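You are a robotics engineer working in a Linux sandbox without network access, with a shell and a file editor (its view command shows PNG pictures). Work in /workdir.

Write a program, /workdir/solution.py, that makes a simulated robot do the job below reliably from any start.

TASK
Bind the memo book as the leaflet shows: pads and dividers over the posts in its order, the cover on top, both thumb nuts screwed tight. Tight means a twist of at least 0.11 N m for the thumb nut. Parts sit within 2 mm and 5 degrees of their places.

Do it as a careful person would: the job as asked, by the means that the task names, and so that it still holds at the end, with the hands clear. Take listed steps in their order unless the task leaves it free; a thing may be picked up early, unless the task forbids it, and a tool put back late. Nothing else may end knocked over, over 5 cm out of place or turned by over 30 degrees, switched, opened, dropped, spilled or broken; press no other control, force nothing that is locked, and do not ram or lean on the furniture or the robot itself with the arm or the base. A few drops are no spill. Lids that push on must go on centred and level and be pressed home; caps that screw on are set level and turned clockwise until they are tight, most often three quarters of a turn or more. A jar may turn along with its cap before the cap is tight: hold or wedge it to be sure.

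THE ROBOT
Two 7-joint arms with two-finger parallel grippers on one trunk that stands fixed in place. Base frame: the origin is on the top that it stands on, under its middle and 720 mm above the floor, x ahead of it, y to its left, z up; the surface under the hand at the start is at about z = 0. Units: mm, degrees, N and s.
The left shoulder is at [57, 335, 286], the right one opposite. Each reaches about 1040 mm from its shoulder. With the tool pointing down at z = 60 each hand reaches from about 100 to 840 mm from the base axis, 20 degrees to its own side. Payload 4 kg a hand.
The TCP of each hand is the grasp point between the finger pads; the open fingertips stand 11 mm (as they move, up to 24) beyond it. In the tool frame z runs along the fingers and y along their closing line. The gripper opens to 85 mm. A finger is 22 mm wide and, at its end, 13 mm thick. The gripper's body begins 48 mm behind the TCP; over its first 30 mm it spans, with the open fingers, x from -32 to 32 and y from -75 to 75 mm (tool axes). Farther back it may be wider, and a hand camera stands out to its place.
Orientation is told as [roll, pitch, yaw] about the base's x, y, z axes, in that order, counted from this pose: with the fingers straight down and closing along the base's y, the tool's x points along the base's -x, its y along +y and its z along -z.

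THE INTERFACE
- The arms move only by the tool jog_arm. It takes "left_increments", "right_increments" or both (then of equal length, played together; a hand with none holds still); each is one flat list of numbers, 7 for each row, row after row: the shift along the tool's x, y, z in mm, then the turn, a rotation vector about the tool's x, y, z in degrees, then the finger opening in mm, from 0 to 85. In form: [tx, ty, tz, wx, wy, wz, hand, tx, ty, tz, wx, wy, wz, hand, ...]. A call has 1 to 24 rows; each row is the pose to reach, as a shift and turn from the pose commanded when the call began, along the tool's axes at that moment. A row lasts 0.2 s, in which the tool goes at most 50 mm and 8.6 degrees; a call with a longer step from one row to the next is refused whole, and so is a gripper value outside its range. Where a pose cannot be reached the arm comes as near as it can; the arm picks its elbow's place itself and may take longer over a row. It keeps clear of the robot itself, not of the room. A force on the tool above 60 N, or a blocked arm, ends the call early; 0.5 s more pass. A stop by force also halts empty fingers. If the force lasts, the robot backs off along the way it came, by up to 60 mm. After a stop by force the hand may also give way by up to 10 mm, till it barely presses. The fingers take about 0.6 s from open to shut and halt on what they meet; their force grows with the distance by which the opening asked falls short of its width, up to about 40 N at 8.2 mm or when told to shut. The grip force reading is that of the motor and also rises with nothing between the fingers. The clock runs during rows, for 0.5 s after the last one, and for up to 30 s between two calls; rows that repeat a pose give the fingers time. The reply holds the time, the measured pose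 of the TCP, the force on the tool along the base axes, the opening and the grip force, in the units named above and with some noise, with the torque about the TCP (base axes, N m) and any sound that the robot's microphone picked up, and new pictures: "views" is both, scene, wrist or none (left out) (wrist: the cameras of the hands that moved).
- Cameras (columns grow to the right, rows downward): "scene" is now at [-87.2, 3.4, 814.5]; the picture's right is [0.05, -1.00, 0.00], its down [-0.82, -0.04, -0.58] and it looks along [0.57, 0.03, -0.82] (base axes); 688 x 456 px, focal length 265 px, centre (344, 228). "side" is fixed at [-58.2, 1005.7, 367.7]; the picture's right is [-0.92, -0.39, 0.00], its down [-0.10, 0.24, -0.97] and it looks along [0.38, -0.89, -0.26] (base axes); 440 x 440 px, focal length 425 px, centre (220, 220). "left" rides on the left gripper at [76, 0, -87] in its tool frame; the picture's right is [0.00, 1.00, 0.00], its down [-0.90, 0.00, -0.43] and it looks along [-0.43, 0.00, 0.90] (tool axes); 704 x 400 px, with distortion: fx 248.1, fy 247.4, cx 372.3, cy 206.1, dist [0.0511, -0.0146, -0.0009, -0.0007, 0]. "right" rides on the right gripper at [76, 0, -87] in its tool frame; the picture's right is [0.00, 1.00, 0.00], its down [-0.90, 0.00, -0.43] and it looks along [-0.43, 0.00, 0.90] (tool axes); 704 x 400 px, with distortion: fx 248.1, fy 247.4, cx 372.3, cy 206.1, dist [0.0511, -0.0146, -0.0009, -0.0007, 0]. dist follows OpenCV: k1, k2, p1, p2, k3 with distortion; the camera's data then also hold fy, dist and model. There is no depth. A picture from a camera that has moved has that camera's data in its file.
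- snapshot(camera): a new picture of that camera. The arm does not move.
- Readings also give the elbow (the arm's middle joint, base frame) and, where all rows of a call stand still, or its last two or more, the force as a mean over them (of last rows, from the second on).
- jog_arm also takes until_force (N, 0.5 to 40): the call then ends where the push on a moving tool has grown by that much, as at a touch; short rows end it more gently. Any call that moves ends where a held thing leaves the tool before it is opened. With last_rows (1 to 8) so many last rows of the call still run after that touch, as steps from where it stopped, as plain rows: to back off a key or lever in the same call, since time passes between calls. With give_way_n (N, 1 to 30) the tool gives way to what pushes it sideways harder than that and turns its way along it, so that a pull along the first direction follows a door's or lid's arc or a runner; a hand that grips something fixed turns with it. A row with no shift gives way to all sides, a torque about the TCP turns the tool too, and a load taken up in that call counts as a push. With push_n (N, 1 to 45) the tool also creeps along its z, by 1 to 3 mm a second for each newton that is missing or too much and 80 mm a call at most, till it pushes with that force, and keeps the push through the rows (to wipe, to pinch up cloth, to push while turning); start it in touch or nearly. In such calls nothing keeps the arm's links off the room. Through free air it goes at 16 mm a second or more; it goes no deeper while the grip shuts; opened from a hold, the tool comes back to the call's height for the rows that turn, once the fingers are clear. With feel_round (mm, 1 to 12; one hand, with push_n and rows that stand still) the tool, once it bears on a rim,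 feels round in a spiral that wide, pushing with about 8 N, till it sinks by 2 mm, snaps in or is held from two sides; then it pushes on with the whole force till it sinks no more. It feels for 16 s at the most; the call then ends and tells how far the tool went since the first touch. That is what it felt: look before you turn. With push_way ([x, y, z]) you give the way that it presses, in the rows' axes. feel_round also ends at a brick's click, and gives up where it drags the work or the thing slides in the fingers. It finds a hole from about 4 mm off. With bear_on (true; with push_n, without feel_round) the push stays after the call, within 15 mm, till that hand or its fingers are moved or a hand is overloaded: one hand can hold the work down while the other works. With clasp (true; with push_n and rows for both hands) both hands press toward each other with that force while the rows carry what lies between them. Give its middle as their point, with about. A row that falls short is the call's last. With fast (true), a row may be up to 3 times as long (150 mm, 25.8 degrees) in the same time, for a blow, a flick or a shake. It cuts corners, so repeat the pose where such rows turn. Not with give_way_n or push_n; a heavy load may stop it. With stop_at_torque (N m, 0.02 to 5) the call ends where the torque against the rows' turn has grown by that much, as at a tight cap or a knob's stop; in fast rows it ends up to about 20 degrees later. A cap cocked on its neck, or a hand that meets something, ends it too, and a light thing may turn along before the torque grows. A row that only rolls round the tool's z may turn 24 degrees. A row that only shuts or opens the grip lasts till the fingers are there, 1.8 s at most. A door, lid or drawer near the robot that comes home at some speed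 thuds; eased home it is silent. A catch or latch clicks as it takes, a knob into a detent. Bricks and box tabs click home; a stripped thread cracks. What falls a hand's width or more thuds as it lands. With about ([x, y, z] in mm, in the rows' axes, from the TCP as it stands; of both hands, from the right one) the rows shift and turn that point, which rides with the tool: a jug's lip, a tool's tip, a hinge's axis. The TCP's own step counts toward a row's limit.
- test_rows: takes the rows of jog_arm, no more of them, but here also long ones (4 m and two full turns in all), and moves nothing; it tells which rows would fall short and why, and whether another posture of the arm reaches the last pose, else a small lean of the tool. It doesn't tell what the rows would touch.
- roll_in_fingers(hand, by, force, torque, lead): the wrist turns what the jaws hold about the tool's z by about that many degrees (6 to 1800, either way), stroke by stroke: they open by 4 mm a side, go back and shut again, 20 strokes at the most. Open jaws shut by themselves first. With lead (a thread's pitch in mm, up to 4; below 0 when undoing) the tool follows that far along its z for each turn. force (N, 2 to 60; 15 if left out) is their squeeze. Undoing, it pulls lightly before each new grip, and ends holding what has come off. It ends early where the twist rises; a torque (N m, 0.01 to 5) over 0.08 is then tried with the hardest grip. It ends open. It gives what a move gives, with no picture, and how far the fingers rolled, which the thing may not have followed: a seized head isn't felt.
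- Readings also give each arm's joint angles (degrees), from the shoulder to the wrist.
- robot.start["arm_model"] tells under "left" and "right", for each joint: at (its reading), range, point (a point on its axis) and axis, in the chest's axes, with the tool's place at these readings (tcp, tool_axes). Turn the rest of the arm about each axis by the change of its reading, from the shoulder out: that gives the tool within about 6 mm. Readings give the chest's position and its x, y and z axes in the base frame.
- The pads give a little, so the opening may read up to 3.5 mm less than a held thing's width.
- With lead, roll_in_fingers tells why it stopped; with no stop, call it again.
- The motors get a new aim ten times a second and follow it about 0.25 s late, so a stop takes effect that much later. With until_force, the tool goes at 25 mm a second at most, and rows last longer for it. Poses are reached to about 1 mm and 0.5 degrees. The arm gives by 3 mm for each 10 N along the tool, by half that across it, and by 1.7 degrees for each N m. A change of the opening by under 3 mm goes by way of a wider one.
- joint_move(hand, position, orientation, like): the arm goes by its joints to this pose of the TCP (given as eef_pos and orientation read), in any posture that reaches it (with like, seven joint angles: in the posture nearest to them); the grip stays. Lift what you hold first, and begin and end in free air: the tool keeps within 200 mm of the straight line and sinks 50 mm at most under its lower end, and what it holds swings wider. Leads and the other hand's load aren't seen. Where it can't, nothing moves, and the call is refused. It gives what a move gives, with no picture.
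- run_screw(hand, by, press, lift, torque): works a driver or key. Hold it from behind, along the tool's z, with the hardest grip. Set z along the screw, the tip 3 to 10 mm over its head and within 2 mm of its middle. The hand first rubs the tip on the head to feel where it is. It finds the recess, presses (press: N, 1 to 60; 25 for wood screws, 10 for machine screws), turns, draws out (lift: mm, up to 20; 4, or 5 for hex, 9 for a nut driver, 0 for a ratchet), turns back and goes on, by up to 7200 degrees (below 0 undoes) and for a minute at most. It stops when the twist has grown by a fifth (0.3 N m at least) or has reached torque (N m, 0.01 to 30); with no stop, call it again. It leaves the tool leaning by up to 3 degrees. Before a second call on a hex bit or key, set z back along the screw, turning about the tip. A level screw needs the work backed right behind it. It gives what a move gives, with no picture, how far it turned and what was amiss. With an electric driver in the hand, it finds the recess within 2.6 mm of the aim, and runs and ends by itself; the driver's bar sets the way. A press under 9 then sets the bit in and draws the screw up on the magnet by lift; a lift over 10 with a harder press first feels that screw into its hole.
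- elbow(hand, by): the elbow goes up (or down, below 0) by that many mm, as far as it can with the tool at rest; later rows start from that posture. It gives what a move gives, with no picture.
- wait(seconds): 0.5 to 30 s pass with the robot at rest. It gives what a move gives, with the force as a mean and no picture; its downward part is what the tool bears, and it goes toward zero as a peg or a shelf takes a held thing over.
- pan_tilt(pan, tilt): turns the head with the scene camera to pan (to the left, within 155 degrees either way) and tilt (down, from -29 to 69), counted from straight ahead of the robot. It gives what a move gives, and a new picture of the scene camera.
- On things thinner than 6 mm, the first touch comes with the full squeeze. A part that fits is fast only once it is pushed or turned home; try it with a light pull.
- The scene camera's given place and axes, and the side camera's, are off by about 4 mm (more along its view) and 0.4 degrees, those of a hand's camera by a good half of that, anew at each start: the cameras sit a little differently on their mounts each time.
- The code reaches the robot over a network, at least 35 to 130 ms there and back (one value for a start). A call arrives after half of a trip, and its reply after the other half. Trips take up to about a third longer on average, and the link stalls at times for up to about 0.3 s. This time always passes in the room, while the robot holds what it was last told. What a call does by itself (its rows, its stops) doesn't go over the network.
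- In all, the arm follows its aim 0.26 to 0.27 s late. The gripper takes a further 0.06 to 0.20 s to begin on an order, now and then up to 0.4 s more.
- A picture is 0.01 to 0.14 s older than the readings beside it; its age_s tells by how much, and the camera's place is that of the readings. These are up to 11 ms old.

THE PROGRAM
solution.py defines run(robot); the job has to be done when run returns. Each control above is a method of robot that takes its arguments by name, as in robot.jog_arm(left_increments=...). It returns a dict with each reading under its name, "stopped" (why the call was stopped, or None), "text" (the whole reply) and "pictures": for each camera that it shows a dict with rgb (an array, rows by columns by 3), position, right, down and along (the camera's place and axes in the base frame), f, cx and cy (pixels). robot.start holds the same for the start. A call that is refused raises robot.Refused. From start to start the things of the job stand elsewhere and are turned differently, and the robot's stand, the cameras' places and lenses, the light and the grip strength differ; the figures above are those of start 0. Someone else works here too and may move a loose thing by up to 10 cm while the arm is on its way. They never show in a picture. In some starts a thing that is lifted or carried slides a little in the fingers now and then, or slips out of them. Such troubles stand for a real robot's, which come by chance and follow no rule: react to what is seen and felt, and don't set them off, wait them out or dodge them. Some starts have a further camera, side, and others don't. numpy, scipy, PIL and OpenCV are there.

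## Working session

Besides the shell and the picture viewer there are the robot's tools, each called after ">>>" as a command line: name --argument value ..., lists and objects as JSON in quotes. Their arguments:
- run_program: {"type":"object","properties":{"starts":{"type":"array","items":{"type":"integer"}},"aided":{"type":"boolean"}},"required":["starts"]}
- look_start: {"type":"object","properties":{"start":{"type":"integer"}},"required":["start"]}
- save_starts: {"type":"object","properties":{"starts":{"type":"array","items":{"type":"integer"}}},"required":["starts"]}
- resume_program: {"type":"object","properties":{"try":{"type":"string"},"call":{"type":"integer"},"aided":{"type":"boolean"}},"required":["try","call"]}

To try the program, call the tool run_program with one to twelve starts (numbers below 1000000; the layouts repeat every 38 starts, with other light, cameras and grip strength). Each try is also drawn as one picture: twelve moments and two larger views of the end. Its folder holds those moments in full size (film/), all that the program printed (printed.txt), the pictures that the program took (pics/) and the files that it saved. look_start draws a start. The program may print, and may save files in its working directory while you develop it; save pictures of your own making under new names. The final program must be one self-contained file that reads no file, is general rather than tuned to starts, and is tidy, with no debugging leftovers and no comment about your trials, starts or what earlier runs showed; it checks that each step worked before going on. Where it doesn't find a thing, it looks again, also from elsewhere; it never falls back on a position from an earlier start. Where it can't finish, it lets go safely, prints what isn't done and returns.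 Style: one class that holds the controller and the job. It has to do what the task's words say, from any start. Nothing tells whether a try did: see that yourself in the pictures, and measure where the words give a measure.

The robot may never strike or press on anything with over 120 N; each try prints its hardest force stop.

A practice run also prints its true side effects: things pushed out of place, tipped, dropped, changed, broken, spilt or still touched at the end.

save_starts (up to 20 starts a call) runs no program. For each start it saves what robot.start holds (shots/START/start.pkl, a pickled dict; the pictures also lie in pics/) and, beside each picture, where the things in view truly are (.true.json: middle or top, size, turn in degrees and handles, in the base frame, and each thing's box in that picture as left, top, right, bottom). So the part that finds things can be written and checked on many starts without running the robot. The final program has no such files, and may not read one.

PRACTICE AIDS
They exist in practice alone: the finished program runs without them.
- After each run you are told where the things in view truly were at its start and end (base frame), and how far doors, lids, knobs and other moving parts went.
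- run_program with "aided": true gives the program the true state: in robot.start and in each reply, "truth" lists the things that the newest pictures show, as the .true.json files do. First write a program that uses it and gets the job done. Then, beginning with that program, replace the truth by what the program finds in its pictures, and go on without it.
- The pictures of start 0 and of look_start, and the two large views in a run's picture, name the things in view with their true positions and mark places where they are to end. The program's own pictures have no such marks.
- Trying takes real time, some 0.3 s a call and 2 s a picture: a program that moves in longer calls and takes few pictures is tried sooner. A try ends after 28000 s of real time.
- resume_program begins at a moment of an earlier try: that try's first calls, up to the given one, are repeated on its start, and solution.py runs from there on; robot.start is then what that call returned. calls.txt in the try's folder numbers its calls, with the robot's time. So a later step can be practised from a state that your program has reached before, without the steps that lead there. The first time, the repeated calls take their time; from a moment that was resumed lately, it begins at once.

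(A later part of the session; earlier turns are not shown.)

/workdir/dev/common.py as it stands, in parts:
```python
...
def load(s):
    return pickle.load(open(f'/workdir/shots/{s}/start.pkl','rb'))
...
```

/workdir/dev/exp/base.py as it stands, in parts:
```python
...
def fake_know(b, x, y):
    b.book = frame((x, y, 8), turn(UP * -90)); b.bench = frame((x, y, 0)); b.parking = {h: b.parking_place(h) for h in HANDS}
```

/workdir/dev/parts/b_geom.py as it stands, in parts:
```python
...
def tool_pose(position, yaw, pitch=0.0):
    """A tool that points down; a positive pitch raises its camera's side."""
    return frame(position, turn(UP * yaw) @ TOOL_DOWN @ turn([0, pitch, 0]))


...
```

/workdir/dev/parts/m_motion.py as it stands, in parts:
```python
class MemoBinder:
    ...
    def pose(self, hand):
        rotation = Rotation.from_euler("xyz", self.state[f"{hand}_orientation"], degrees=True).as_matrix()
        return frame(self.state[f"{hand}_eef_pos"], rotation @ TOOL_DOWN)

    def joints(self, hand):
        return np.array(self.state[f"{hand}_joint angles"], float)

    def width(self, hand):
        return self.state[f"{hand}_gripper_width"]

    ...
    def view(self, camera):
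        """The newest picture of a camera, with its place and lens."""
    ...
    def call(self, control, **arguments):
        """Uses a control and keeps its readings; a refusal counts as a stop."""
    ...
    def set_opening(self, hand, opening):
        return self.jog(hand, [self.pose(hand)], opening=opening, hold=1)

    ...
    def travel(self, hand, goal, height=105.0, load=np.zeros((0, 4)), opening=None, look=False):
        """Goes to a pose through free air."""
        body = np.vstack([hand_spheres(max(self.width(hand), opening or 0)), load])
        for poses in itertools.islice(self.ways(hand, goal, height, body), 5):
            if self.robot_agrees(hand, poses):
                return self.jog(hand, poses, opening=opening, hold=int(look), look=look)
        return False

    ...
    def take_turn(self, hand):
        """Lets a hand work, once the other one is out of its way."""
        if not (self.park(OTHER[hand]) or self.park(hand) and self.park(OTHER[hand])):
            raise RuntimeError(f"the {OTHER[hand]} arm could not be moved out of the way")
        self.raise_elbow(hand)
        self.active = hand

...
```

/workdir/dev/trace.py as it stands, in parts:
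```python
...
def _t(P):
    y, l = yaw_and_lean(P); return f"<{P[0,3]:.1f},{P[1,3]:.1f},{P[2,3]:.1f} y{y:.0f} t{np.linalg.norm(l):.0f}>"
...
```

```bash
cd /workdir && cat dev/parts/p_job.py; cat dev/world.py dev/t23.py dev/ed.py dev/mk.sh dev/x.sh dev/exp/base.py
```

```text
    # ----------------------------------------------------------------------------------------------------- binding

    def ready_for_book(self):
        held = self.held
        return self.strain_at_book(held.hand, held.name, held.grip, held.width, self.ground_at_book(), slack=1.5) < np.inf

    def slide_down(self, seat):
        """Lowers the held sheet over the posts, easing it sideways where it rubs; tells whether it is on them."""
        hand = self.held.hand
        for _ in range(3):
            before = self.held_bottom()
            if before > POST_TOP - 5:
                self.creep(hand, shifted(self.pose(hand), UP * (max(seat, POST_TOP - 7) - before)), 4.5, 20)
            if self.held_bottom() < POST_TOP - 5:
                self.creep(hand, shifted(self.pose(hand), UP * (seat - self.held_bottom())), 4.5, 4)
            if self.held_bottom() < seat + 1.5 or self.held_bottom() > before - 0.7:
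                break
            self.move(hand, shifted(self.pose(hand), np.clip(0.25 * self.force(hand), -0.7, 0.7) * [1, 1, 0]))
        return self.held_bottom() < max(seat + 1.5, POST_TOP - 7)

    def thread(self):
        """Puts the held sheet over the posts and tells whether it lies in its place then."""
        held = self.held

        def tool_at(bottom):
            return self.on_posts(held.name, bottom) @ inverse(held.grip)

        for x, y in ((0, 0), (0, 0), (1.6, 0), (-1.6, 0), (0, 1.6), (0, -1.6)):
            if not self.carry(tool_at(POST_TOP + 20)) or not self.ready_for_book():
                break
            self.align(held.hand, shifted(tool_at(POST_TOP + 3.5), [x, y, 0]))
            if self.slide_down(self.seat_for(held.name, held.grip, held.width, self.ground_at_book())):
                self.let_go()
                break
            self.move(held.hand, shifted(self.pose(held.hand), UP * 15), 5)
        if self.held is not None:
            self.set_down()
            return False
        return self.over_book(self.last_places[held.name], 200, 140) and self.lies_bound(held.hand, held.name)

    def looks_at_book(self, hand):
        """Yields pictures of the book, from another side each time."""
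        yaw = 90 if np.sin(np.radians(yaw_and_lean(self.pose(hand))[0])) > 0 else -90
        for turned, distance in ((0, 185), (90, 200), (-90, 230)):
            yield from self.look_at(hand, self.book[:3, 3] + UP * self.stack_top(), distance, (0,), yaw + turned)

    def feel_height(self, hand, spot, expected, force):
        """Presses the shut fingertips on a spot of the book and tells how high that lies."""
        self.set_opening(hand, 0)
        place, yaw = apply(self.book, [*spot, 0]) * [1, 1, 0], yaw_and_lean(self.pose(hand))[0]
        for turned, pitch in itertools.product((0, 180), (0, 12, -12)):
            tool = tool_pose(place + UP * (expected + 11 * abs(np.sin(np.radians(pitch)))), yaw + turned, pitch) @ frame((0, 0, -fingertip(0)))
            above = shifted(tool, UP * (POST_TOP + 18 - expected))
            if self.reachable(hand, tool, 0) and self.travel(hand, above):
                self.align(hand, above)
                self.creep(hand, shifted(tool, -UP * 4), force, 12)
                height = expected + self.pose(hand)[2, 3] - tool[2, 3]
                self.move(hand, above, 15)
                return height
        return np.inf

    def seen_on_posts(self, hand, name):
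        """A picture that shows a sheet with both posts through it, and how far it is from its place then."""
        home = self.on_posts(name, self.stack_top())
        for view in self.looks_at_book(hand):
            fit = fit_sheet([view], name, [shifted(home, UP * z) for z in (0, 6, 14)], (), (2, 2, 5, 4, 4, 2), (9, 5, 2.5, 2.5))
            off = step_between(home, fit.pose)
            if fit.score > 0.45 and np.linalg.norm(off[:2]) < 3.5 and abs(off[5]) < 4:
                return SimpleNamespace(view=view, flat=off[2] < 2 and np.linalg.norm(off[3:5]) < 3)
        return None

    def lies_bound(self, hand, name):
        """Checks that a sheet lies flat on the stack with both posts through it, and presses it home if it hangs high."""
        seen, top = self.seen_on_posts(hand, name), self.stack_top() + SHEET_SIZE[name][2]
        if seen and not seen.flat:
            seen = self.feel_height(hand, (0, HOLES[0, 1] - 4), top, 10) < top + 2 and self.seen_on_posts(hand, name)
        if seen:
            self.bound.append(name)
            self.measure_posts(seen.view)
        return bool(seen)

    def start_nut(self):
        """Sets the held nut level on a free post and turns it on; tells whether it stays there."""
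        held, post = self.held, self.free_post()

        def tool_at(bottom):
            tool = self.screwing_pose(held.hand, post, 0)
            return shifted(tool, (self.on_post(post, bottom) - tool @ held.grip)[:3, 3])

        for x, y in ((0, 0), (0, 0), (1.3, 0), (-1.3, 0), (0, 1.3), (0, -1.3)):
            if not self.carry(tool_at(POST_TOP + 16)):
                break
            self.align(held.hand, shifted(tool_at(POST_TOP + 3), [x, y, 0]))
            self.creep(held.hand, shifted(self.pose(held.hand), -UP * 11), 3, 20)
            self.jog(held.hand, [self.pose(held.hand)], hold=5, push_n=4)
            if self.width(held.hand) > held.width - 4.5 and self.held_bottom() < POST_TOP - 1.8:
                self.held = None
                self.roll(held.hand, 360)
                return self.sits_on_post(held.hand, post)
            self.move(held.hand, shifted(self.pose(held.hand), UP * 15), 5)
        if self.held is not None:
            self.set_down()
        return False

    def roll(self, hand, by):
        """Turns the nut between a hand's fingers clockwise and tells whether it took the full twist."""
        reply = self.call("roll_in_fingers", hand=hand, by=by, force=15, torque=TIGHTEN_TO, lead=THREAD_PITCH)
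        self.opening[hand] = 34.0
        return "rose to the torque" in (reply["stopped"] or "")

    def sits_on_post(self, hand, post):
        self.move(hand, shifted(self.pose(hand), UP * 30), 10)
        home = self.on_post(post, self.stack_top() + 2)
        for view in self.looks_at_book(hand):
            pose = fit_outline([view], NUT_OUTLINE, home, (1.5, 1.5, 3, 0, 0, 0), (7, 4, 2.5), "brass")
            if support([view], NUT_OUTLINE, pose, "brass").rim > 0.5 and pose_gap(pose, home)[0] < 6:
                self.started.append(post)
                return True
        return False

    def tighten(self, post):
        """Turns the nut on a post till it takes the full twist, and tells whether it did."""
        height = self.stack_top() + 5.5 + fingertip(2 * NUT_RADIUS)
        for hand in sorted(HANDS, key=lambda hand: hand != self.active):
            tool = self.screwing_pose(hand, post, height)
            if self.reachable(hand, tool, 40):
                self.take_turn(hand)
                if self.travel(hand, shifted(tool, UP * 28), opening=34):
                    took = any(self.align(hand, tool_pose(tool[:3, 3], yaw_and_lean(self.pose(hand))[0])) and self.roll(hand, 720)
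                               for _ in range(6))
                    self.move(hand, shifted(self.pose(hand), UP * 30), 10, opening=34)
                    return took
        return False

    def holds_tight(self, post):
        """Checks that a nut still takes the full twist, and that it bears on the cover."""
        top = self.stack_top() + NUT_HEIGHT
        return self.tighten(post) and self.feel_height(self.active, HOLES[post], top, 3) < top + 1.0

    def bring(self, name, fit_on):
        """Fetches a thing, clearing the way to it, till fit_on has put it in its place."""
        for _ in range(14):
            move = self.prepare_move(name)
            if move.push:
                self.shove(move.thing, move.push)
            elif self.pick(move):
                if not (move.for_book and self.ready_for_book()):
                    self.set_down()
                elif fit_on():
                    return
        raise RuntimeError(f"the {title(name)} could not be put on")

    # ----------------------------------------------------------------------------------------------------- the job

    def get_to_know_the_bench(self):
        """Finds the book, the leaflet and the parts, and returns the sheets in the order in which they go on."""
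        self.find_the_book()
        views, order, measured = [], None, False
        for hand in self.hands_by_reach(self.book[:3, 3])[::-1]:
            measured |= self.calibrate(hand, (0.7, 0.7, 0, 0, 0, 0.5) if measured else (9, 9, 0, 0, 0, 3))
            order = order or self.read_leaflet()
            views += self.survey_views(hand)
        if not measured:
            raise RuntimeError("the posts could not be measured")
        self.take_in(views, self.bench[:3, 3], 480)
        self.sweep(self.all_found)
        return [*order, "cover"]

    def bind_book(self):
        for name in self.get_to_know_the_bench():
            self.bring(name, self.thread)
        for _ in HOLES:
            self.bring("nut", self.start_nut)
            self.tighten(self.started[-1])
        self.tight = [post for post in self.started if self.holds_tight(post)]

    def run(self):
        trouble = "a nut did not come tight"
        try:
            self.bind_book()
        except RuntimeError as error:
            trouble = str(error)
        if self.held is not None:
            self.set_down()
        for hand in HANDS:
            self.park(hand)
        left = [title(name) for name in SHEET_SIZE if name not in self.bound] + ["thumb nut"] * (len(HOLES) - len(self.tight))
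        print(f"Not done: {trouble}. Still to be bound or tightened: {', '.join(left)}." if left
              else f"The book is bound in the leaflet's order, and both nuts took {TIGHTEN_TO} N m.")


def run(robot):
    MemoBinder(robot).run()
import sys,pickle,time; sys.path.insert(0,'/workdir/dev')
import glob
src=''.join(open(f).read() for f in sorted(glob.glob('/workdir/dev/parts/*.py')))
exec(compile(src,'sol','exec'))
tr=open('/workdir/dev/trace.py').read(); exec(tr[tr.index('def _p('):tr.index('def _trace(')]); _truth={}
np.set_printoptions(linewidth=200, suppress=True)
def load_trace(run): return pickle.load(open(f'/workdir/runs/{run}/trace.pkl','rb'))
def binder(w):
    b=MemoBinder.__new__(MemoBinder); vars(b).update({k:v for k,v in w.items() if k not in('t','wanted')}); b.close_views=[]; b.held=None; b.parking={h:b.parking_place(h) for h in HANDS}; b.opening=dict(left=85,right=85); b.last_places={}
    for t in b.loose_things(): t.views=b.close_views
    return b
def as_view(d):
    return prepare(SimpleNamespace(rgb=cv2.imdecode(d['png'],1),**{k:d[k] for k in('lens','camera','dist','tool','mount','opening','t','by','truth','held')}))
def save(name,rgb,scale=1):
    if scale!=1: rgb=cv2.resize(rgb,None,fx=scale,fy=scale,interpolation=cv2.INTER_CUBIC)
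    cv2.imwrite(f'/workdir/v/{name}.png',rgb[...,::-1] if rgb.ndim==3 else rgb)
def draw(im,view,outline,pose,col=(0,0,255),sc=1):
    for p in project(view,apply(pose,outline[:,:3])): cv2.circle(im,(int(round((p[0]*sc+(sc-1)/2)*16)),int(round((p[1]*sc+(sc-1)/2)*16))),12,col,-1,cv2.LINE_AA,4)
exec(open('/workdir/dev/world.py').read())
for arg in sys.argv[1:]:
    run,t=arg.split(':'); views,worlds=load_trace(run); w=min(worlds,key=lambda w:abs(w['t']-float(t)))
    b=binder(w); b.place_book(b.book); b.misses=[]; t0=time.time(); m=b.next_move(b.wanted(w['wanted']))
    print(f"{run} {w['t']:.0f} {time.time()-t0:.1f}s",_s(m)[5:])
    print('   ',[_s(g) for g in b.grasps(b.wanted(w['wanted']),True)][:2])
def sub(f,a,b,n=1):
    p=f'/workdir/dev/parts/{f}.py'; s=open(p).read(); assert s.count(a)==n,(f,a,s.count(a)); open(p,'w').write(s.replace(a,b))
def cut(f,a,b,new):
    p=f'/workdir/dev/parts/{f}.py'; s=open(p).read(); i=s.index(a); j=s.index(b,i) if b else len(s); open(p,'w').write(s[:i]+new+s[j:])
#!/bin/bash
cd /workdir; cat dev/parts/*.py > solution.py
[ "$1" = final ] || cat dev/trace.py >> solution.py
python -m py_compile solution.py && (python -m pyflakes solution.py 2>/dev/null | head); wc -l solution.py
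#!/bin/bash
cd /workdir; cat dev/parts/*.py dev/trace.py dev/exp/base.py dev/exp/$1.py > solution.py; python -m py_compile solution.py

def true_of(b, name, near):
    c = [t for t in _truth.get('now', []) if t['name'] == _kind(name)]
    return min(c, key=lambda t: np.linalg.norm(np.array(t['centre']) - near)) if c else None
def run(robot):
    t0 = time.time(); b = _B[0] = MemoBinder(robot)
    try: experiment(b)
    except Exception: L(traceback.format_exc()); print(traceback.format_exc()[-600:])
    finally:
        L(f"END real {time.time() - t0:.0f} cpu {time.process_time():.0f} pics {len(_views)}")
        pickle.dump((_views, _worlds), open('trace.pkl', 'wb'))
def fake_know(b, x, y):
    b.book = frame((x, y, 8), turn(UP * -90)); b.bench = frame((x, y, 0)); b.parking = {h: b.parking_place(h) for h in HANDS}
```

```bash
cd /workdir && ls runs/015_start43 runs/015_start43/film | head -40; ls runs/015_start43/pics | head -5; ls shots | head -50; ls shots/5 shots/5/pics; cat shots/5/pics/*scene.true.json | head -80
```

```text
runs/015_start43:
calls.txt
film
film.png
log.txt
pics
printed.txt
solution.py
trace.pkl

runs/015_start43/film:
00_0s.png
01_25s.png
02_53s.png
03_105s.png
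04_137s.png
05_177s.png
06_225s.png
07_285s.png
08_353s.png
09_487s.png
10_608s.png
11_720s.png
000_left.json
000_left.png
000_right.json
000_right.png
000_scene.json
0
1
10
11
12
13
14
15
16
17
18
19
2
20
21
22
23
24
25
26
27
28
29
3
30
31
32
33
34
35
36
37
4
5
6
7
8
9
shots/5:
pics
start.pkl

shots/5/pics:
000_left.json
000_left.png
000_left.true.json
000_right.json
000_right.png
000_right.true.json
000_scene.json
000_scene.png
000_scene.true.json
000_side.json
000_side.png
000_side.true.json
{"time_s": 0.0, "things": [{"name": "punched note pad", "centre": [192.0, 184.0, 4.0], "size": [118.0, 56.0, 8.0], "yaw": 62.0, "tilt": 0, "foot_top_z": [0.0, 8.0], "box": [223, 242, 271, 271]}, {"name": "tab divider", "centre": [428.0, 292.0, 19.0], "size": [131.0, 56.0, 2.0], "yaw": -89.0, "tilt": 0, "foot_top_z": [18.0, 20.0], "box": [175, 178, 220, 204]}, {"name": "punched note pad", "centre": [277.0, -172.0, 7.0], "size": [118.0, 56.0, 8.0], "yaw": 99.0, "tilt": 3, "foot_top_z": [0.0, 14.0], "box": [340, 184, 384, 215]}, {"name": "tab divider", "centre": [425.0, -303.0, 19.0], "size": [131.0, 56.0, 2.0], "yaw": -92.0, "tilt": 0, "foot_top_z": [18.0, 20.0], "box": [366, 138, 409, 159]}, {"name": "punched note pad", "centre": [287.0, 322.0, 16.0], "size": [118.0, 56.0, 8.0], "yaw": -142.0, "tilt": 12, "foot_top_z": [0.0, 32.0], "box": [168, 216, 216, 257]}, {"name": "tab divider", "centre": [251.0, -299.0, 19.0], "size": [131.0, 56.0, 2.0], "yaw": -92.0, "tilt": 0, "foot_top_z": [18.0, 20.0], "box": [382, 184, 430, 208]}, {"name": "punched note pad", "centre": [509.0, -321.0, 20.0], "size": [118.0, 56.0, 8.0], "yaw": 12.0, "tilt": 11, "foot_top_z": [4.0, 36.0], "box": [369, 111, 403, 142]}, {"name": "front cover", "centre": [666.0, 325.0, 6.0], "size": [120.0, 58.0, 3.0], "yaw":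 -134.0, "tilt": 4, "foot_top_z": [0.0, 11.0], "box": [165, 121, 204, 147]}, {"name": "thumb nut", "centre": [377.0, 174.0, 8.0], "size": [21.0, 21.0, 15.0], "yaw": 25.0, "tilt": 0, "foot_top_z": [0.0, 15.0], "box": [237, 194, 246, 202]}, {"name": "thumb nut", "centre": [216.0, 41.0, 8.0], "size": [21.0, 21.0, 15.0], "yaw": -105.0, "tilt": 0, "foot_top_z": [0.0, 15.0], "box": [292, 232, 300, 240]}, {"name": "page rest", "centre": [382.0, -295.0, 9.0], "size": [120.0, 330.0, 18.0], "yaw": -92.0, "tilt": 0, "foot_top_z": [0.0, 18.0], "box": [359, 117, 425, 213]}, {"name": "leaflet", "centre": [599.0, 4.0, 118.0], "size": [420.0, 235.0, 236.0], "yaw": -92.0, "tilt": 0, "foot_top_z": [0.0, 236.0], "box": [184, 38, 353, 171]}, {"name": "page rest", "centre": [471.0, 299.0, 9.0], "size": [120.0, 330.0, 18.0], "yaw": -89.0, "tilt": 0, "foot_top_z": [0.0, 18.0], "box": [173, 134, 224, 230]}, {"name": "nut board", "centre": [400.0, 30.0, 8.0], "size": [110.0, 40.0, 16.0], "yaw": -90.0, "tilt": 0, "foot_top_z": [0.0, 16.0], "box": [268, 171, 306, 191]}, {"name": "back cover", "centre": [290.0, 30.0, 31.0], "size": [120.0, 58.0, 52.0], "yaw": -90.0, "tilt": 0, "foot_top_z": [5.0, 57.0], "box": [272, 195, 316, 225]}]}
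```

```bash
cd /workdir && cat dev/trace.py
```

```text
# ======================= development tracing =======================
import os, re, sys, time, pickle, traceback, functools
_log = open('log.txt', 'w', buffering=1); _depth = [0]; _views = []; _B = [None]; _truth = {}
np.set_printoptions(linewidth=200, suppress=True)
def L(*a): print(f"{_B[0].state['t']:6.1f} " + ' ' * _depth[0], *a, file=_log)
def _p(P): return f"({P[0,3]:.1f},{P[1,3]:.1f},{P[2,3]:.1f} y{heading(P[:3,0]):.0f} t{tilt_of(P[:3,2]):.1f})"
def _t(P):
    y, l = yaw_and_lean(P); return f"<{P[0,3]:.1f},{P[1,3]:.1f},{P[2,3]:.1f} y{y:.0f} t{np.linalg.norm(l):.0f}>"
def _kind(n): return {'cover': 'front cover', 'nut': 'thumb nut'}.get(n) or ('punched note pad' if n in PADS else 'tab divider')
def _err(n, P):
    c = [t for t in _truth.get('now', []) if t['name'] == _kind(n)]
    if not c: return ''
    q = apply(P, [6.5 if n in DIVIDERS else 0, 0, 0]); t = min(c, key=lambda t: np.linalg.norm(q - t['centre']))
    return f" err{(q - t['centre']).round(1)}y{0 if n == 'nut' else wrap(heading(P[:3,0]) - t['yaw']):.0f}t{tilt_of(P[:3,2]) - t['tilt']:.0f}"
def _s(x):
    if isinstance(x, np.ndarray): return _t(x) if x.shape == (4, 4) else str(x.round(1)) if x.size < 8 else 'arr'
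    if isinstance(x, float): return f'{x:.1f}'
    if isinstance(x, SimpleNamespace):
        if hasattr(x, 'rgb'): return 'view'
        if hasattr(x, 'grasps'): return f"move[{x.thing.name}{_p(x.thing.pose)} s{x.thing.score:.2f} book={x.for_book} {[g.hand[0] + f'{g.cost:.1f}' for g in x.grasps]} {_s(x.push or (x.grasps[0] if x.grasps else ''))}]"
        if hasattr(x, 'bite'): return f"grasp[{x.hand[0]}{_t(x.tool)} c{x.cost:.1f} u{inverse(x.grip)[0,3]:.0f} p{level_pitch(x.grip):.0f} r{np.degrees(np.arcsin(x.grip[1,2])):.0f} o{x.opening:.0f} b{x.bite:.1f}]"
        if hasattr(x, 'shift'): return f"push[{x.hand[0]}{_t(x.tool)} c{x.cost:.1f} by{x.shift.round()} to{_p(x.result)}]"
        if hasattr(x, 'pose'): return f"{getattr(x, 'name', '')}{_p(x.pose)} s{getattr(x, 'score', 0):.2f}"
        return 'ns'
    if isinstance(x, list): return f'{len(x)}items' if x and not isinstance(x[0], str) else str(x)
    return getattr(x, '__name__', None) or str(x)
def _trace(name, enter=True, after=None, quiet=None):
    f = getattr(MemoBinder, name)
    def g(self, *a, **k):
        if enter: L(name, *[_s(x) for x in a]); _depth[0] += 1
        try: r = f(self, *a, **k)
        finally: _depth[0] -= enter
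        if not (quiet and quiet(r)): L('=' + name, *([] if enter else [_s(x) for x in a]), '->', _s(r), after(self, *a) if after else '')
        return r
    g.__name__ = name; setattr(MemoBinder, name, g)
def _hand(b, h=None, *a):
    h = h if isinstance(h, str) else b.active
    return f"{_t(b.pose(h))} F{b.force(h)} w{b.width(h)}"
def _world(b, views, place, radius):
    return ' '.join(f"{t.name}{_p(t.pose)}s{t.score:.2f}{_err(t.name, t.pose) if radius < 300 else ''}" for t in b.loose_things() + (b.boards if radius > 300 else []) if setattr(t, 'score', getattr(t, 'score', 0)) or radius > 300 or t.views is views) + (f" missing {[n for n in SHEET_SIZE if n not in b.sheets and n not in b.bound]} nuts{len(b.nuts)}" if not b.all_found() else '')
for n in ('bring', 'search', 'sweep', 'pick', 'shove', 'thread', 'set_down', 'start_nut', 'tighten', 'holds_tight', 'lies_bound'): _trace(n, quiet=lambda r: r is None)
_trace('calibrate', False, lambda b, h, l: f"{_p(b.book)} mount{b.mounts[h][:3,3].round(1)}")
_trace('read_leaflet', False, lambda b: _p(b.leaflet))
_trace('take_in', False, _world)
_trace('reach_down', False, _hand); _trace('creep', False, _hand); _trace('set_opening', False, _hand); _trace('roll', False, _hand)
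_trace('still_there', False, lambda b, t, v: _err(t.name, t.pose))
_trace('still_held', False, lambda b: f"grip{b.held.grip[:3,3].round(1)} p{level_pitch(b.held.grip):.1f} r{np.degrees(np.arcsin(b.held.grip[1,2])):.1f} fit{_fit[0]:.2f}{_err(b.held.name, b.held_pose())}" if b.held else _hand(b))
_trace('slide_down', False, lambda b, s: f"bottom {b.held_bottom():.1f}")
_trace('feel_height', False); _trace('sits_on_post', False); _trace('measure_posts', False, lambda b, v: _p(b.book))
_trace('ready_for_book', False, quiet=lambda r: r)
_trace('travel', False, lambda b, h, *a: f"{_hand(b, h)} q{b.joints(h).round()}", quiet=lambda r: r)
_trace('look_at', False, quiet=lambda r: r); _trace('park', False, quiet=lambda r: r)
_fit = [0]; _fh = fit_held
def fit_held(*a):
    r = _fh(*a); _fit[0] = r.score; return r
_fs = fit_sheet
def fit_sheet(*a, **k):
    r = _fs(*a, **k)
    if sys._getframe(1).f_code.co_name in ('seen_on_posts', 'still_there'): L(' fit', _s(r), _err(r.name, r.pose))
    return r
_call = MemoBinder.call
def _call2(self, control, **k):
    r = _call(self, control, **k); _truth['calls'] = _truth.get('calls', 0) + 1
    if control == 'joint_move': L('! joint_move', k['hand'])
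    if r.get('truth'): _truth['now'] = r['truth']
    if r['stopped'] and 'changed by as much' not in r['stopped']: L('!', control, r['stopped'][:150], r['text'][:150] if r['stopped'] == 'refused' else '', r.get('fingers rolled', ''))
    for line_ in r['text'].split('\n'):
        if re.search('sound|heard|thud|click|crack|microphone', line_): L('!!', line_[:150])
    return r
MemoBinder.call = _call2
_ra = MemoBinder.robot_agrees
def _ra2(self, hand, poses):
    picked = [poses[i] for i in np.unique(np.linspace(0, len(poses) - 1, 24).round().astype(int))]
    try: t = self.robot.test_rows(**self.rows(hand, picked))["text"]
    except self.robot.Refused as e: t = 'would fall short ' + str(e)
    if 'would fall short' in t: L('disagree', _t(self.pose(hand)), _t(poses[-1]), t[:170])
    return 'would fall short' not in t
MemoBinder.robot_agrees = _ra2
_vw = MemoBinder.view
def _vw2(self, camera):
    v = _vw(self, camera)
    _views.append(dict(t=self.state['t'], by=sys._getframe(1).f_code.co_name, png=cv2.imencode('.png', v.rgb)[1], truth=self.state.get('truth'),
                       held=self.held and (self.held.name, self.held.grip.copy()), book=self.book, bound=list(self.bound),
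                       **{k: getattr(v, k) for k in ('lens', 'camera', 'dist', 'tool', 'mount', 'opening')}))
    return v
MemoBinder.view = _vw2
_worlds = []; _nm = MemoBinder.next_move
def _nm2(self, wanted):
    strip = lambda t: SimpleNamespace(**{k: v for k, v in vars(t).items() if k not in ('views', 'fits')})
    _worlds.append(dict(t=self.state['t'], wanted=wanted.name, sheets={n: strip(t) for n, t in self.sheets.items()}, nuts=[strip(t) for t in self.nuts], boards=[strip(t) for t in self.boards],
                        state={k: v for k, v in self.state.items() if k not in ('pictures', 'truth')},
                        **{k: pickle.loads(pickle.dumps(getattr(self, k))) for k in ('book', 'bench', 'leaflet', 'bound', 'started', 'misses', 'arms', 'mounts', 'active')}))
    t0 = time.process_time(); r = _nm(self, wanted); L('next', _s(r), f'{time.process_time() - t0:.1f}s'); return r
MemoBinder.next_move = _nm2
def run(robot):
    t0 = time.time(); b = _B[0] = MemoBinder(robot)
    try: b.run()
    except Exception: L(traceback.format_exc()); print(traceback.format_exc()[-400:])
    finally:
        L(f"END bound {len(b.bound)} tight {len(b.tight)} real {time.time() - t0:.0f} cpu {time.process_time():.0f} pics {len(_views)} mem {__import__('resource').getrusage(0).ru_maxrss // 1000}")
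        pickle.dump((_views, _worlds), open('trace.pkl', 'wb'))
```

View /workdir/runs/015_start43/film.png

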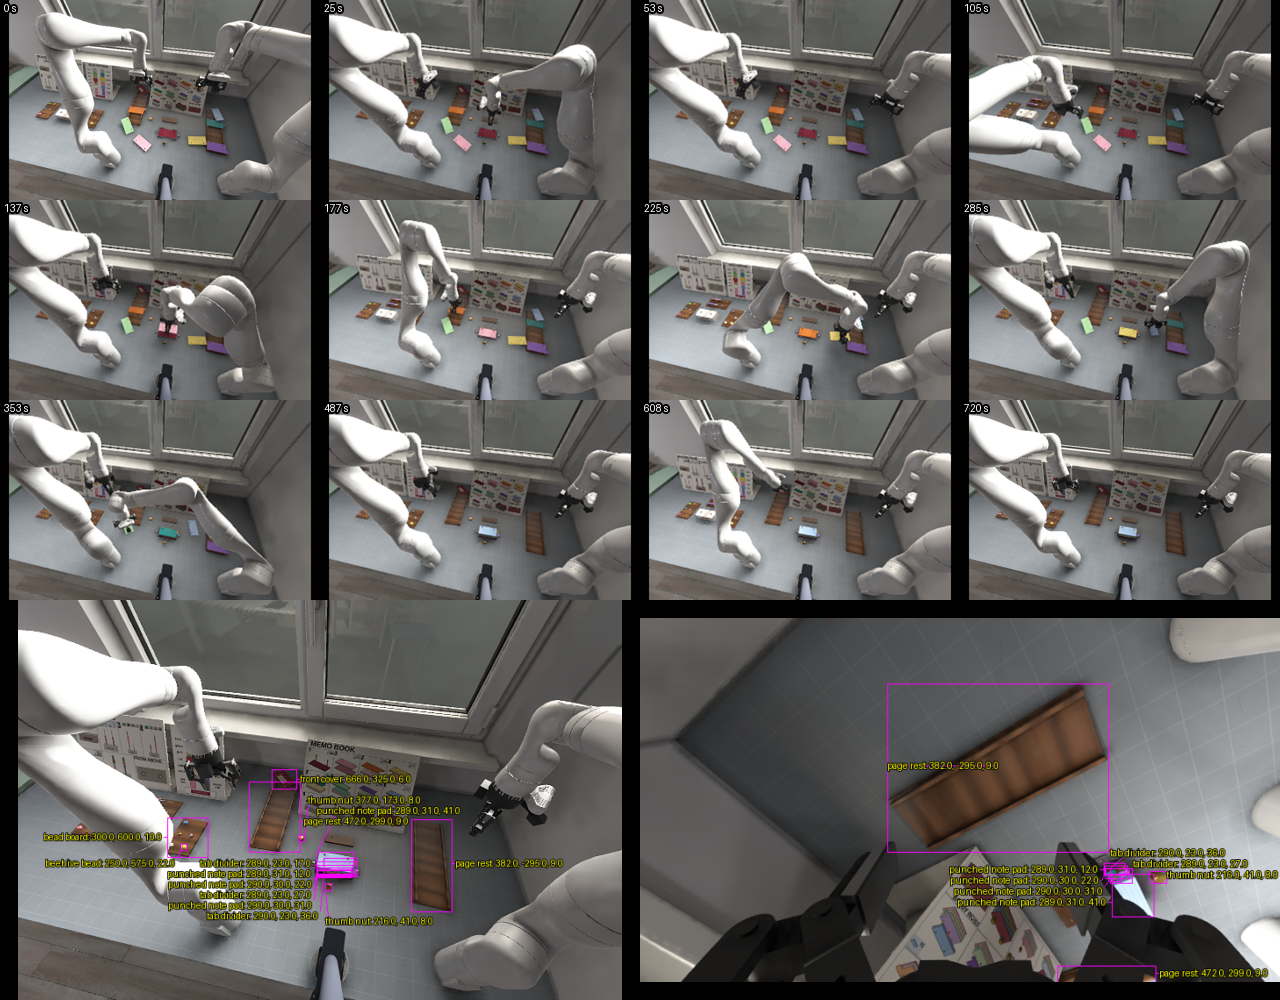

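```bash
cd /workdir && python - <<'E'
import json,glob,numpy as np
for n in range(38):
    th={}
    for f in glob.glob(f'shots/{n}/pics/*.true.json'):
        for t in json.load(open(f))['things']: th[(t['name'],tuple(t['centre']))]=t
    bk=[t for t in th.values() if t['name']=='back cover'][0]['centre']
    far=[f"{t['name'].split()[-1]}({t['centre'][0]-bk[0]:.0f},{t['centre'][1]-bk[1]:.0f},{t['centre'][2]:.0f} y{t['yaw']:.0f} t{t['tilt']})" for t in th.values() if t['centre'][0]-bk[0]>270 and t['name'] not in('leaflet','page rest')]
    print(n,bk[:2],len(th),far)
E
grep -n '!' runs/015_start43/log.txt runs/015_start41/log.txt | cut -c1-220 | head -20
```

```text
runs/015_start43/log.txt:227: 558.9    ! jog_arm stopped in row 4 (left hand): the force on the tool passed its limit at 61 N (the readings are from after the stop); the commanded pose is now the mea  
runs/015_start43/log.txt:318: 719.4  ! joint_move left
runs/015_start41/log.txt:239: 674.5    ! jog_arm stopped in row 2 (right hand): the force on the tool passed its limit at 70 N (the readings are from after the stop); the commanded pose is now the me  
runs/015_start41/log.txt:259: 710.7    ! jog_arm stopped in row 4 (right hand): the force on the tool passed its limit at 60 N (the readings are from after the stop); the commanded pose is now the me  
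runs/015_start41/log.txt:280: 757.1    ! jog_arm stopped in row 4 (left hand): the arm was blocked (hand on something outside); the commanded pose is now the measured one  
runs/015_start41/log.txt:283: 760.3    ! jog_arm stopped in row 5 (left hand): the arm was blocked (hand on something outside); the commanded pose is now the measured one  
runs/015_start41/log.txt:293: 785.2    ! jog_arm stopped in row 6 (right hand): the arm was blocked (hand on something outside); the commanded pose is now the measured one  
runs/015_start41/log.txt:331: 894.3    ! jog_arm stopped in row 4 (left hand): the force on the tool passed its limit at 65 N (the readings are from after the stop); the commanded pose is now the mea  
runs/015_start41/log.txt:334: 897.4    ! jog_arm stopped in row 5 (left hand): the arm was blocked (hand on something outside); the commanded pose is now the measured one  
runs/015_start41/log.txt:344: 918.4    ! jog_arm stopped in row 5 (right hand): the arm was blocked (hand on something outside); the commanded pose is now the measured one  
runs/015_start41/log.txt:362: 960.9    ! jog_arm stopped in row 4 (left hand): the arm was blocked (hand on something outside); the commanded pose is now the measured one  
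runs/015_start41/log.txt:365: 964.2    ! jog_arm stopped in row 5 (left hand): the arm was blocked (hand on something outside); the commanded pose is now the measured one  Traceback (most recent call last):
  File "<stdin>", line 7, in <module>
KeyError: 'yaw'
```

```bash
cd /workdir && python - <<'E'
import json,glob,numpy as np
for n in range(38):
    th={}
    for f in glob.glob(f'shots/{n}/pics/*.true.json'):
        for t in json.load(open(f))['things']: th[(t['name'],tuple(t['centre']))]=t
    bk=[t for t in th.values() if t['name']=='back cover'][0]['centre']
    far=[f"{t['name'].split()[-1]}({t['centre'][0]-bk[0]:.0f},{t['centre'][1]-bk[1]:.0f},{t['centre'][2]:.0f} y{t.get('yaw',0):.0f} t{t.get('tilt')})" for t in th.values() if t['centre'][0]-bk[0]>270 and t['name'] not in('leaflet','page rest')]
    print(n,bk[:2],len(th),far)
E
sed -n 205,232p runs/015_start43/log.txt | cut -c1-250; sed -n 225,242p runs/015_start41/log.txt | cut -c1-250
```

```text
0 [290.0, 80.0] 16 ['handle(489,176,607 y0 tNone)']
1 [290.0, 30.0] 16 []
2 [290.0, -120.0] 16 ['nut(337,252,8 y-147 t0)']
3 [290.0, -320.0] 16 ['cover(334,291,5 y74 t5)']
4 [290.0, -220.0] 16 []
5 [290.0, 30.0] 15 ['cover(376,295,6 y-134 t4)']
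6 [290.0, 180.0] 16 ['card(293,610,128 y-90 t0)']
7 [290.0, 80.0] 16 ['card(293,610,128 y-90 t0)']
8 [290.0, -120.0] 15 []
9 [290.0, -20.0] 15 []
10 [290.0, -20.0] 16 ['card(294,610,128 y-90 t0)']
11 [290.0, 80.0] 16 ['card(293,610,128 y-90 t0)']
12 [290.0, 180.0] 16 ['card(294,610,128 y-90 t0)']
 510.7   next move[cover(666.1,325.0,5.9 y-134 t4.2) s0.92 book=True ['l8.3', 'l11.2'] grasp[l<639.7,297.2,26.5 y-135 t7> c8.3 u39 p10 r1 o71 b3.4]] 0.7s
 510.7   pick move[cover(666.1,325.0,5.9 y-134 t4.2) s0.92 book=True ['l8.3', 'l11.2'] grasp[l<639.7,297.2,26.5 y-135 t7> c8.3 u39 p10 r1 o71 b3.4]]
 514.6    =travel left <635.0,288.9,100.9 y-135 t7> -> False <632.4,294.7,106.4 y-132 t9> F[-12.6   5.1  10.6] w85.1 q[ 25.  45.  31.  84. -19.  50. -40.]
 520.6    =travel left <655.9,319.2,93.9 y46 t17> -> False <530.6,321.2,104.6 y74 t13> F[-0.4  0.1 -0.9] w85.1 q[ -1.  32. -13. 107.  30.  37.  73.]
 520.6   =pick -> False 
 520.6   next move[cover(666.1,325.0,5.9 y-134 t4.2) s0.92 book=True [] ] 0.6s
 527.0   =take_in 2items [666.1 325.    5.9] 160 -> None cover(666.1,325.1,5.9 y-134 t4.0)s0.93 err[ 0.1  0.1 -0.1]y-0t-0
 527.0   next move[cover(666.1,325.1,5.9 y-134 t4.0) s0.93 book=True [] ] 0.7s
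 531.5   =take_in 2items [666.1 325.1   5.9] 160 -> None cover(666.1,325.0,5.0 y-134 t3.4)s0.93 err[ 0.1 -0.  -1. ]y-0t-1
 531.5   next move[cover(666.1,325.0,5.0 y-134 t3.4) s0.93 book=True ['l10.7', 'l15.4'] grasp[l<639.7,297.0,26.4 y-135 t8> c10.7 u39 p10 r0 o71 b3.4]] 0.7s
 531.5   pick move[cover(666.1,325.0,5.0 y-134 t3.4) s0.93 book=True ['l10.7', 'l15.4'] grasp[l<639.7,297.0,26.4 y-135 t8> c10.7 u39 p10 r0 o71 b3.4]]
 536.9     fit cover(665.9,324.8,5.5 y-135 t3.1) s0.90  err[-0.1 -0.2 -0.5]y-1t-1
 536.9    =still_there cover(666.0,325.0,5.2 y-134 t3.5) s0.93 view -> True  err[ 0.  -0.  -0.8]y-0t-1
 538.4    =travel left <634.9,288.3,100.7 y-135 t8> -> False <626.7,287.5,103.5 y-134 t9> F[-27.7  -4.7  10.2] w85.1 q[ 30.  48.  40.  83. -26.  55. -34.]
 538.4   =pick -> False 
 538.4   next move[cover(666.0,325.0,5.2 y-134 t3.5) s0.93 book=True ['l10.5', 'l15.5'] grasp[l<639.6,297.1,26.4 y-135 t8> c10.5 u39 p10 r-0 o71 b3.5]] 0.6s
 544.9   =travel left <593.0,287.8,88.9 y165 t30> -> False <607.1,288.8,89.0 y164 t26> F[ 0.2  0.5 -0.2] w85.1 q[-12.  37. -16. 110.  -6.  10.  24.]
 548.9   =take_in 2items [666.  325.    5.2] 160 -> None cover(665.9,325.0,5.2 y-134 t3.1)s0.93 err[-0.1 -0.  -0.8]y-0t-1
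 548.9   next move[cover(665.9,325.0,5.2 y-134 t3.1) s0.93 book=True ['l10.4'] grasp[l<639.4,297.0,26.5 y-135 t8> c10.4 u39 p10 r-0 o71 b3.3]] 0.7s
 548.9   pick move[cover(665.9,325.0,5.2 y-134 t3.1) s0.93 book=True ['l10.4'] grasp[l<639.4,297.0,26.5 y-135 t8> c10.4 u39 p10 r-0 o71 b3.3]]
 556.2     fit cover(665.8,324.7,5.4 y-135 t3.4) s0.89  err[-0.2 -0.3 -0.6]y-1t-1
 556.2    =still_there cover(665.8,324.9,5.1 y-134 t3.0) s0.93 view -> True  err[-0.2 -0.1 -0.9]y-0t-1
 558.9    ! jog_arm stopped in row 4 (left hand): the force on the tool passed its limit at 61 N (the readings are from after the stop); the commanded pose is now the mea  
 558.9    =reach_down left <639.3,297.1,26.7 y-135 t8> 71.0 -> False <631.8,287.8,100.8 y-132 t13> F[-0.9 -0.8  2.9] w70.6
 559.9    =set_opening left 71.0 -> True <629.9,286.8,100.9 y-133 t10> F[0.2 0.3 0.2] w70.6
 561.5   =pick -> False 
 561.5   next move[cover(665.8,324.9,5.1 y-134 t3.0) s0.93 book=True ['l14.2', 'l15.2'] grasp[l<671.0,330.3,21.6 y-134 t28> c14.2 u-7 p30 r2 o71 b6.8]] 0.6s
 566.8   =take_in 2items [665.8 324.9   5.1] 160 -> None cover(666.0,325.2,5.8 y-134 t4.1)s0.92 err[ 0.   0.2 -0.2]y-0t0
 628.7  bring cover thread
 628.7   next move[cover(626.1,-31.1,1.9 y74 t4.7) s0.90 book=True [] ] 0.3s
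 635.0   =take_in 2items [626.1 -31.1   1.9] 160 -> None cover(623.4,-29.3,5.1 y74 t4.8)s0.94 err[-0.6 -0.3  0.1]y-0t-0
 635.0   next move[cover(623.4,-29.3,5.1 y74 t4.8) s0.94 book=True ['r9.5', 'l12.6'] grasp[r<628.6,-17.7,24.5 y-107 t11> c9.5 u12 p10 r0 o71 b2.0]] 1.0s
 635.0   pick move[cover(623.4,-29.3,5.1 y74 t4.8) s0.94 book=True ['r9.5', 'l12.6'] grasp[r<628.6,-17.7,24.5 y-107 t11> c9.5 u12 p10 r0 o71 b2.0]]
 650.5     fit cover(623.5,-29.0,3.9 y74 t4.5) s0.92  err[-0.5 -0.  -1.1]y-0t-1
 650.5    =still_there cover(623.4,-29.2,4.7 y74 t4.4) s0.94 view -> True  err[-0.6 -0.2 -0.3]y-0t-1
 650.5   =pick -> False 
 650.5   next move[cover(623.4,-29.2,4.7 y74 t4.4) s0.94 book=True [] ] 0.4s
 661.5   =take_in 2items [623.4 -29.2   4.7] 160 -> None cover(624.0,-29.5,4.0 y74 t4.8)s0.94 err[ 0.  -0.5 -1. ]y-0t-0
 661.5   next move[cover(624.0,-29.5,4.0 y74 t4.8) s0.94 book=True ['r7.8', 'l11.0', 'l14.6'] grasp[r<625.8,-29.2,24.8 y-107 t10> c7.8 u0 p10 r0 o71 b2.3]] 1.2s
 661.5   pick move[cover(624.0,-29.5,4.0 y74 t4.8) s0.94 book=True ['r7.8', 'l11.0', 'l14.6'] grasp[r<625.8,-29.2,24.8 y-107 t10> c7.8 u0 p10 r0 o71 b2.3]]
 669.3     fit cover(623.4,-28.8,3.8 y74 t4.8) s0.93  err[-0.6  0.2 -1.2]y-0t-0
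 669.3    =still_there cover(623.9,-29.4,3.8 y74 t4.9) s0.94 view -> True  err[-0.1 -0.4 -1.2]y-0t-0
 674.5    ! jog_arm stopped in row 2 (right hand): the force on the tool passed its limit at 70 N (the readings are from after the stop); the commanded pose is now the me  
 674.5    =reach_down right <629.0,-17.6,24.5 y-107 t10> 71.0 -> False <620.0,-28.4,67.7 y-104 t8> F[-1.2  6.3  3.4] w71.1
 675.5    =set_opening right 71.0 -> False <619.0,-34.8,61.0 y-106 t8> F[-0.9 -1.2  0. ] w70.8
 677.5   =pick -> False Traceback (most recent call last):
  File "<stdin>", line 6, in <module>
IndexError: list index out of range
```

```bash
cd /workdir && python - <<'E'
import json,glob,numpy as np
for n in range(38):
    th={}
    for f in glob.glob(f'shots/{n}/pics/*.true.json'):
        for t in json.load(open(f))['things']: th[(t['name'],tuple(t['centre']))]=t
    bk=[t for t in th.values() if t['name']=='back cover']
    if not bk: print(n,'no book'); continue
    bk=bk[0]['centre']
    far=[f"{t['name'].split()[-1]}({t['centre'][0]-bk[0]:.0f},{t['centre'][1]-bk[1]:.0f},{t['centre'][2]:.0f} y{t.get('yaw',0):.0f} t{t.get('tilt')})" for t in th.values() if t['centre'][0]-bk[0]>230 and t['name'] in('front cover','thumb nut','tab divider','punched note pad')]
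    print(n,bk[:2],len([t for t in th.values() if t['name'] in('front cover','thumb nut','tab divider','punched note pad')]),far)
E
ls dev dev/data
```

```text
0 [290.0, 80.0] 10 []
1 [290.0, 30.0] 10 []
2 [290.0, -120.0] 10 ['nut(337,252,8 y-147 t0)']
3 [290.0, -320.0] 10 ['cover(334,291,5 y74 t5)']
4 [290.0, -220.0] 10 []
5 [290.0, 30.0] 10 ['cover(376,295,6 y-134 t4)']
6 [290.0, 180.0] 10 []
7 [290.0, 80.0] 10 []
8 [290.0, -120.0] 10 []
9 [290.0, -20.0] 10 []
10 [290.0, -20.0] 10 ['cover(235,326,5 y32 t3)']
11 [290.0, 80.0] 10 []
12 [290.0, 180.0] 10 ['pad(245,-387,9 y120 t4)']
13 no book
14 no book
15 [290.0, 30.0] 10 []
16 [290.0, -70.0] 10 []
17 no book
18 no book
19 [290.0, -120.0] 10 ['pad(329,301,8 y6 t3)', 'cover(300,377,12 y175 t21)']
20 [290.0, -220.0] 10 ['pad(296,-309,14 y78 t15)']
21 [290.0, -320.0] 10 []
22 [240.0, -120.0] 10 []
23 [290.0, 180.0] 10 []
24 [290.0, -20.0] 10 []
25 no book
26 [290.0, -220.0] 10 []
27 [290.0, -120.0] 10 []
28 [290.0, -20.0] 10 []
29 [290.0, 180.0] 10 []
30 [290.0, -20.0] 10 []
31 [290.0, -120.0] 10 ['pad(240,340,21 y-175 t19)']
32 [240.0, 130.0] 10 ['cover(299,355,11 y6 t10)']
33 [290.0, -120.0] 10 ['pad(258,-361,18 y153 t22)', 'cover(254,350,12 y76 t21)']
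34 [290.0, 180.0] 10 ['cover(236,322,5 y9 t3)']
35 [290.0, -20.0] 10 ['pad(245,-360,18 y-174 t14)']
36 [290.0, -120.0] 10 []
37 [290.0, 180.0] 10 []
dev:
__pycache__
ba1.py
ba2.py
ba3.py
col.py
collect.py
common.py
data
data.py
diag.py
ed.py
exp
kin.py
lib.py
mem.sh
mk.sh
mont.py
ortho.py
parts
pic.py
t1.py
t10.py
t11.py
t12.py
t13.py
t14.py
t15.py
t16.py
t17.py
t18.py
t19.py
t2.py
t20.py
t21.py
t22.py
t23.py
t3.py
t4.py
t5.py
t6.py
t7.py
t8.py
t9.py
trace.py
world.py
x.sh
x1.py
x2.py
x3.py
x4.py
xbase.py

dev/data:
10.pkl
11.pkl
13.pkl
14.pkl
21.pkl
23.pkl
26.pkl
27.pkl
28.pkl
31.pkl
32.pkl
34.pkl
4.pkl
7.pkl
col.pkl
colours.pkl
mounts.pkl
poses.pkl
```

```bash
cd /workdir && cat > dev/exp/hand.py <<'E'
def experiment(b):
    fake_know(b, 290, 80)
    b.take_turn('left')
    for yaw in (113, 23, -67, -157):
        for op in (85, 58):
            ok = b.travel('left', tool_pose((215, 560, 120), yaw), 130, opening=op); b.set_opening('left', op)
            b.call('snapshot', camera='side'); b.view('side'); _views[-1]['hand'] = b.pose('left'); _views[-1]['w'] = b.width('left'); _views[-1]['q'] = b.joints('left')
            print(ok, _t(b.pose('left')))
E
dev/x.sh hand; cat dev/parts/c_cam.py
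```

```text
# -------------------------------------------------------------------------------------------------------- cameras

def camera_pose(view):
    return view.tool @ view.mount


def project(view, points, camera=None):
    """Pixels of points in the base frame; those outside of the lens's field come out far outside the picture."""
    camera = camera_pose(view) if camera is None else camera
    local = (np.asarray(points, float) - camera[:3, 3]) @ camera[:3, :3]
    depth = np.maximum(local[..., 2], 1e-3)
    x, y = local[..., 0] / depth, local[..., 1] / depth
    k1, k2, p1, p2, k3 = view.dist
    r2 = np.minimum(x * x + y * y, 3.4)
    radial = 1 + r2 * (k1 + r2 * (k2 + r2 * k3))
    u = view.lens[0, 0] * (x * radial + 2 * p1 * x * y + p2 * (r2 + 2 * x * x)) + view.lens[0, 2]
    v = view.lens[1, 1] * (y * radial + 2 * p2 * x * y + p1 * (r2 + 2 * y * y)) + view.lens[1, 2]
    return np.clip(np.stack([u, v], -1), -2000, 2000)


def on_level(view, pixels, z):
    """Where the rays of pixels meet the level plane at height z."""
    pixels = np.asarray(pixels, float)
    flat = cv2.undistortPoints(pixels.reshape(-1, 1, 2), view.lens, view.dist)[:, 0]
    camera = camera_pose(view)
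    rays = np.c_[flat, np.ones(len(flat))] @ camera[:3, :3].T
    points = camera[:3, 3] + rays * ((z - camera[2, 3]) / np.minimum(rays[:, 2:], -1e-3))
    return points.reshape(pixels.shape[:-1] + (3,))


def sample(image, pixels, smooth=True):
    """Values of an image at pixels, zero outside of it."""
    shape = pixels.shape[:-1]
    flat = pixels.reshape(-1, shape[-1], 2).astype(np.float32)
    values = cv2.remap(image, flat, None, cv2.INTER_LINEAR if smooth else cv2.INTER_NEAREST)
    return values.reshape(shape + image.shape[2:])
```

>>> run_program --starts '[0]'

```text
start 0: the program ran to its end; ended at 36 s after 35 calls; force stops 0; side effects: none; picture: runs/016_start0/film.png
truly, at the start (base frame, mm): punched note pad middle [440.0, 332.0, 23.0], turned -179.0 degrees; tab divider middle [366.0, 386.0, 19.0], turned -85.0 degrees; punched note pad middle [330.0, -238.0, 20.0], turned 175.0 degrees; tab divider middle [383.0, -243.0, 19.0], turned -90.0 degrees; punched note pad middle [195.0, 306.0, 4.0], turned -45.0 degrees; tab divider middle [209.0, -242.0, 19.0], turned -90.0 degrees; punched note pad middle [499.0, -284.0, 22.0], turned -144.0 degrees; front cover middle [491.0, 471.0, 13.0], turned -176.0 degrees; thumb nut middle [221.0, -42.0, 8.0], turned 26.0 degrees; thumb nut middle [413.0, 179.0, 8.0], turned 20.0 degrees; page rest middle [409.0, 396.0, 9.0], turned -86.0 degrees; leaflet middle [604.0, 53.0, 118.0], turned -89.0 degrees; nut board middle [400.0, 80.0, 8.0], turned -90.0 degrees; page rest middle [339.0, -236.0, 9.0], turned -90.0 degrees; back cover middle [290.0, 80.0, 31.0], turned -90.0 degrees; window handle middle [779.0, 256.0, 607.0], turned to 0.0 degrees (shut 0.0, open 90.0)
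truly, at the end (base frame, mm): punched note pad middle [440.0, 332.0, 23.0], turned -179.0 degrees; tab divider middle [366.0, 386.0, 19.0], turned -85.0 degrees; punched note pad middle [330.0, -238.0, 20.0], turned 175.0 degrees; tab divider middle [383.0, -243.0, 19.0], turned -90.0 degrees; punched note pad middle [195.0, 306.0, 4.0], turned -45.0 degrees; tab divider middle [209.0, -242.0, 19.0], turned -90.0 degrees; punched note pad middle [499.0, -284.0, 22.0], turned -144.0 degrees; front cover middle [491.0, 471.0, 13.0], turned -176.0 degrees; thumb nut middle [221.0, -42.0, 8.0], turned 26.0 degrees; thumb nut middle [413.0, 179.0, 8.0], turned 20.0 degrees; beehive bead middle [250.0, 625.0, 22.0], turned -90.0 degrees; pen end knob middle [300.0, 625.0, 19.0], turned -90.0 degrees; round bead middle [250.0, 675.0, 19.0], turned -90.0 degrees; bead board middle [300.0, 650.0, 10.0], turned -90.0 degrees; spacer bead middle [300.0, 675.0, 16.0], turned -90.0 degrees; round bead middle [350.0, 675.0, 19.0], turned -90.0 degrees
truly, parts that move: window handle turns from 0 (shut) to 90 (open) degrees: 0 at the start, 0 to 0 on the way, 0 at the end
True <215.4,561.0,121.2 y113 t0>
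True <215.1,558.2,119.3 y113 t0>
True <214.6,560.5,119.8 y23 t0>
True <214.5,560.4,120.8 y23 t0>
True <216.0,559.5,119.9 y-67 t0>
True <214.9,559.8,120.2 y-67 t0>
True <214.4,560.0,120.3 y-157 t0>
True <214.2,559.9,120.3 y-157 t0>
```

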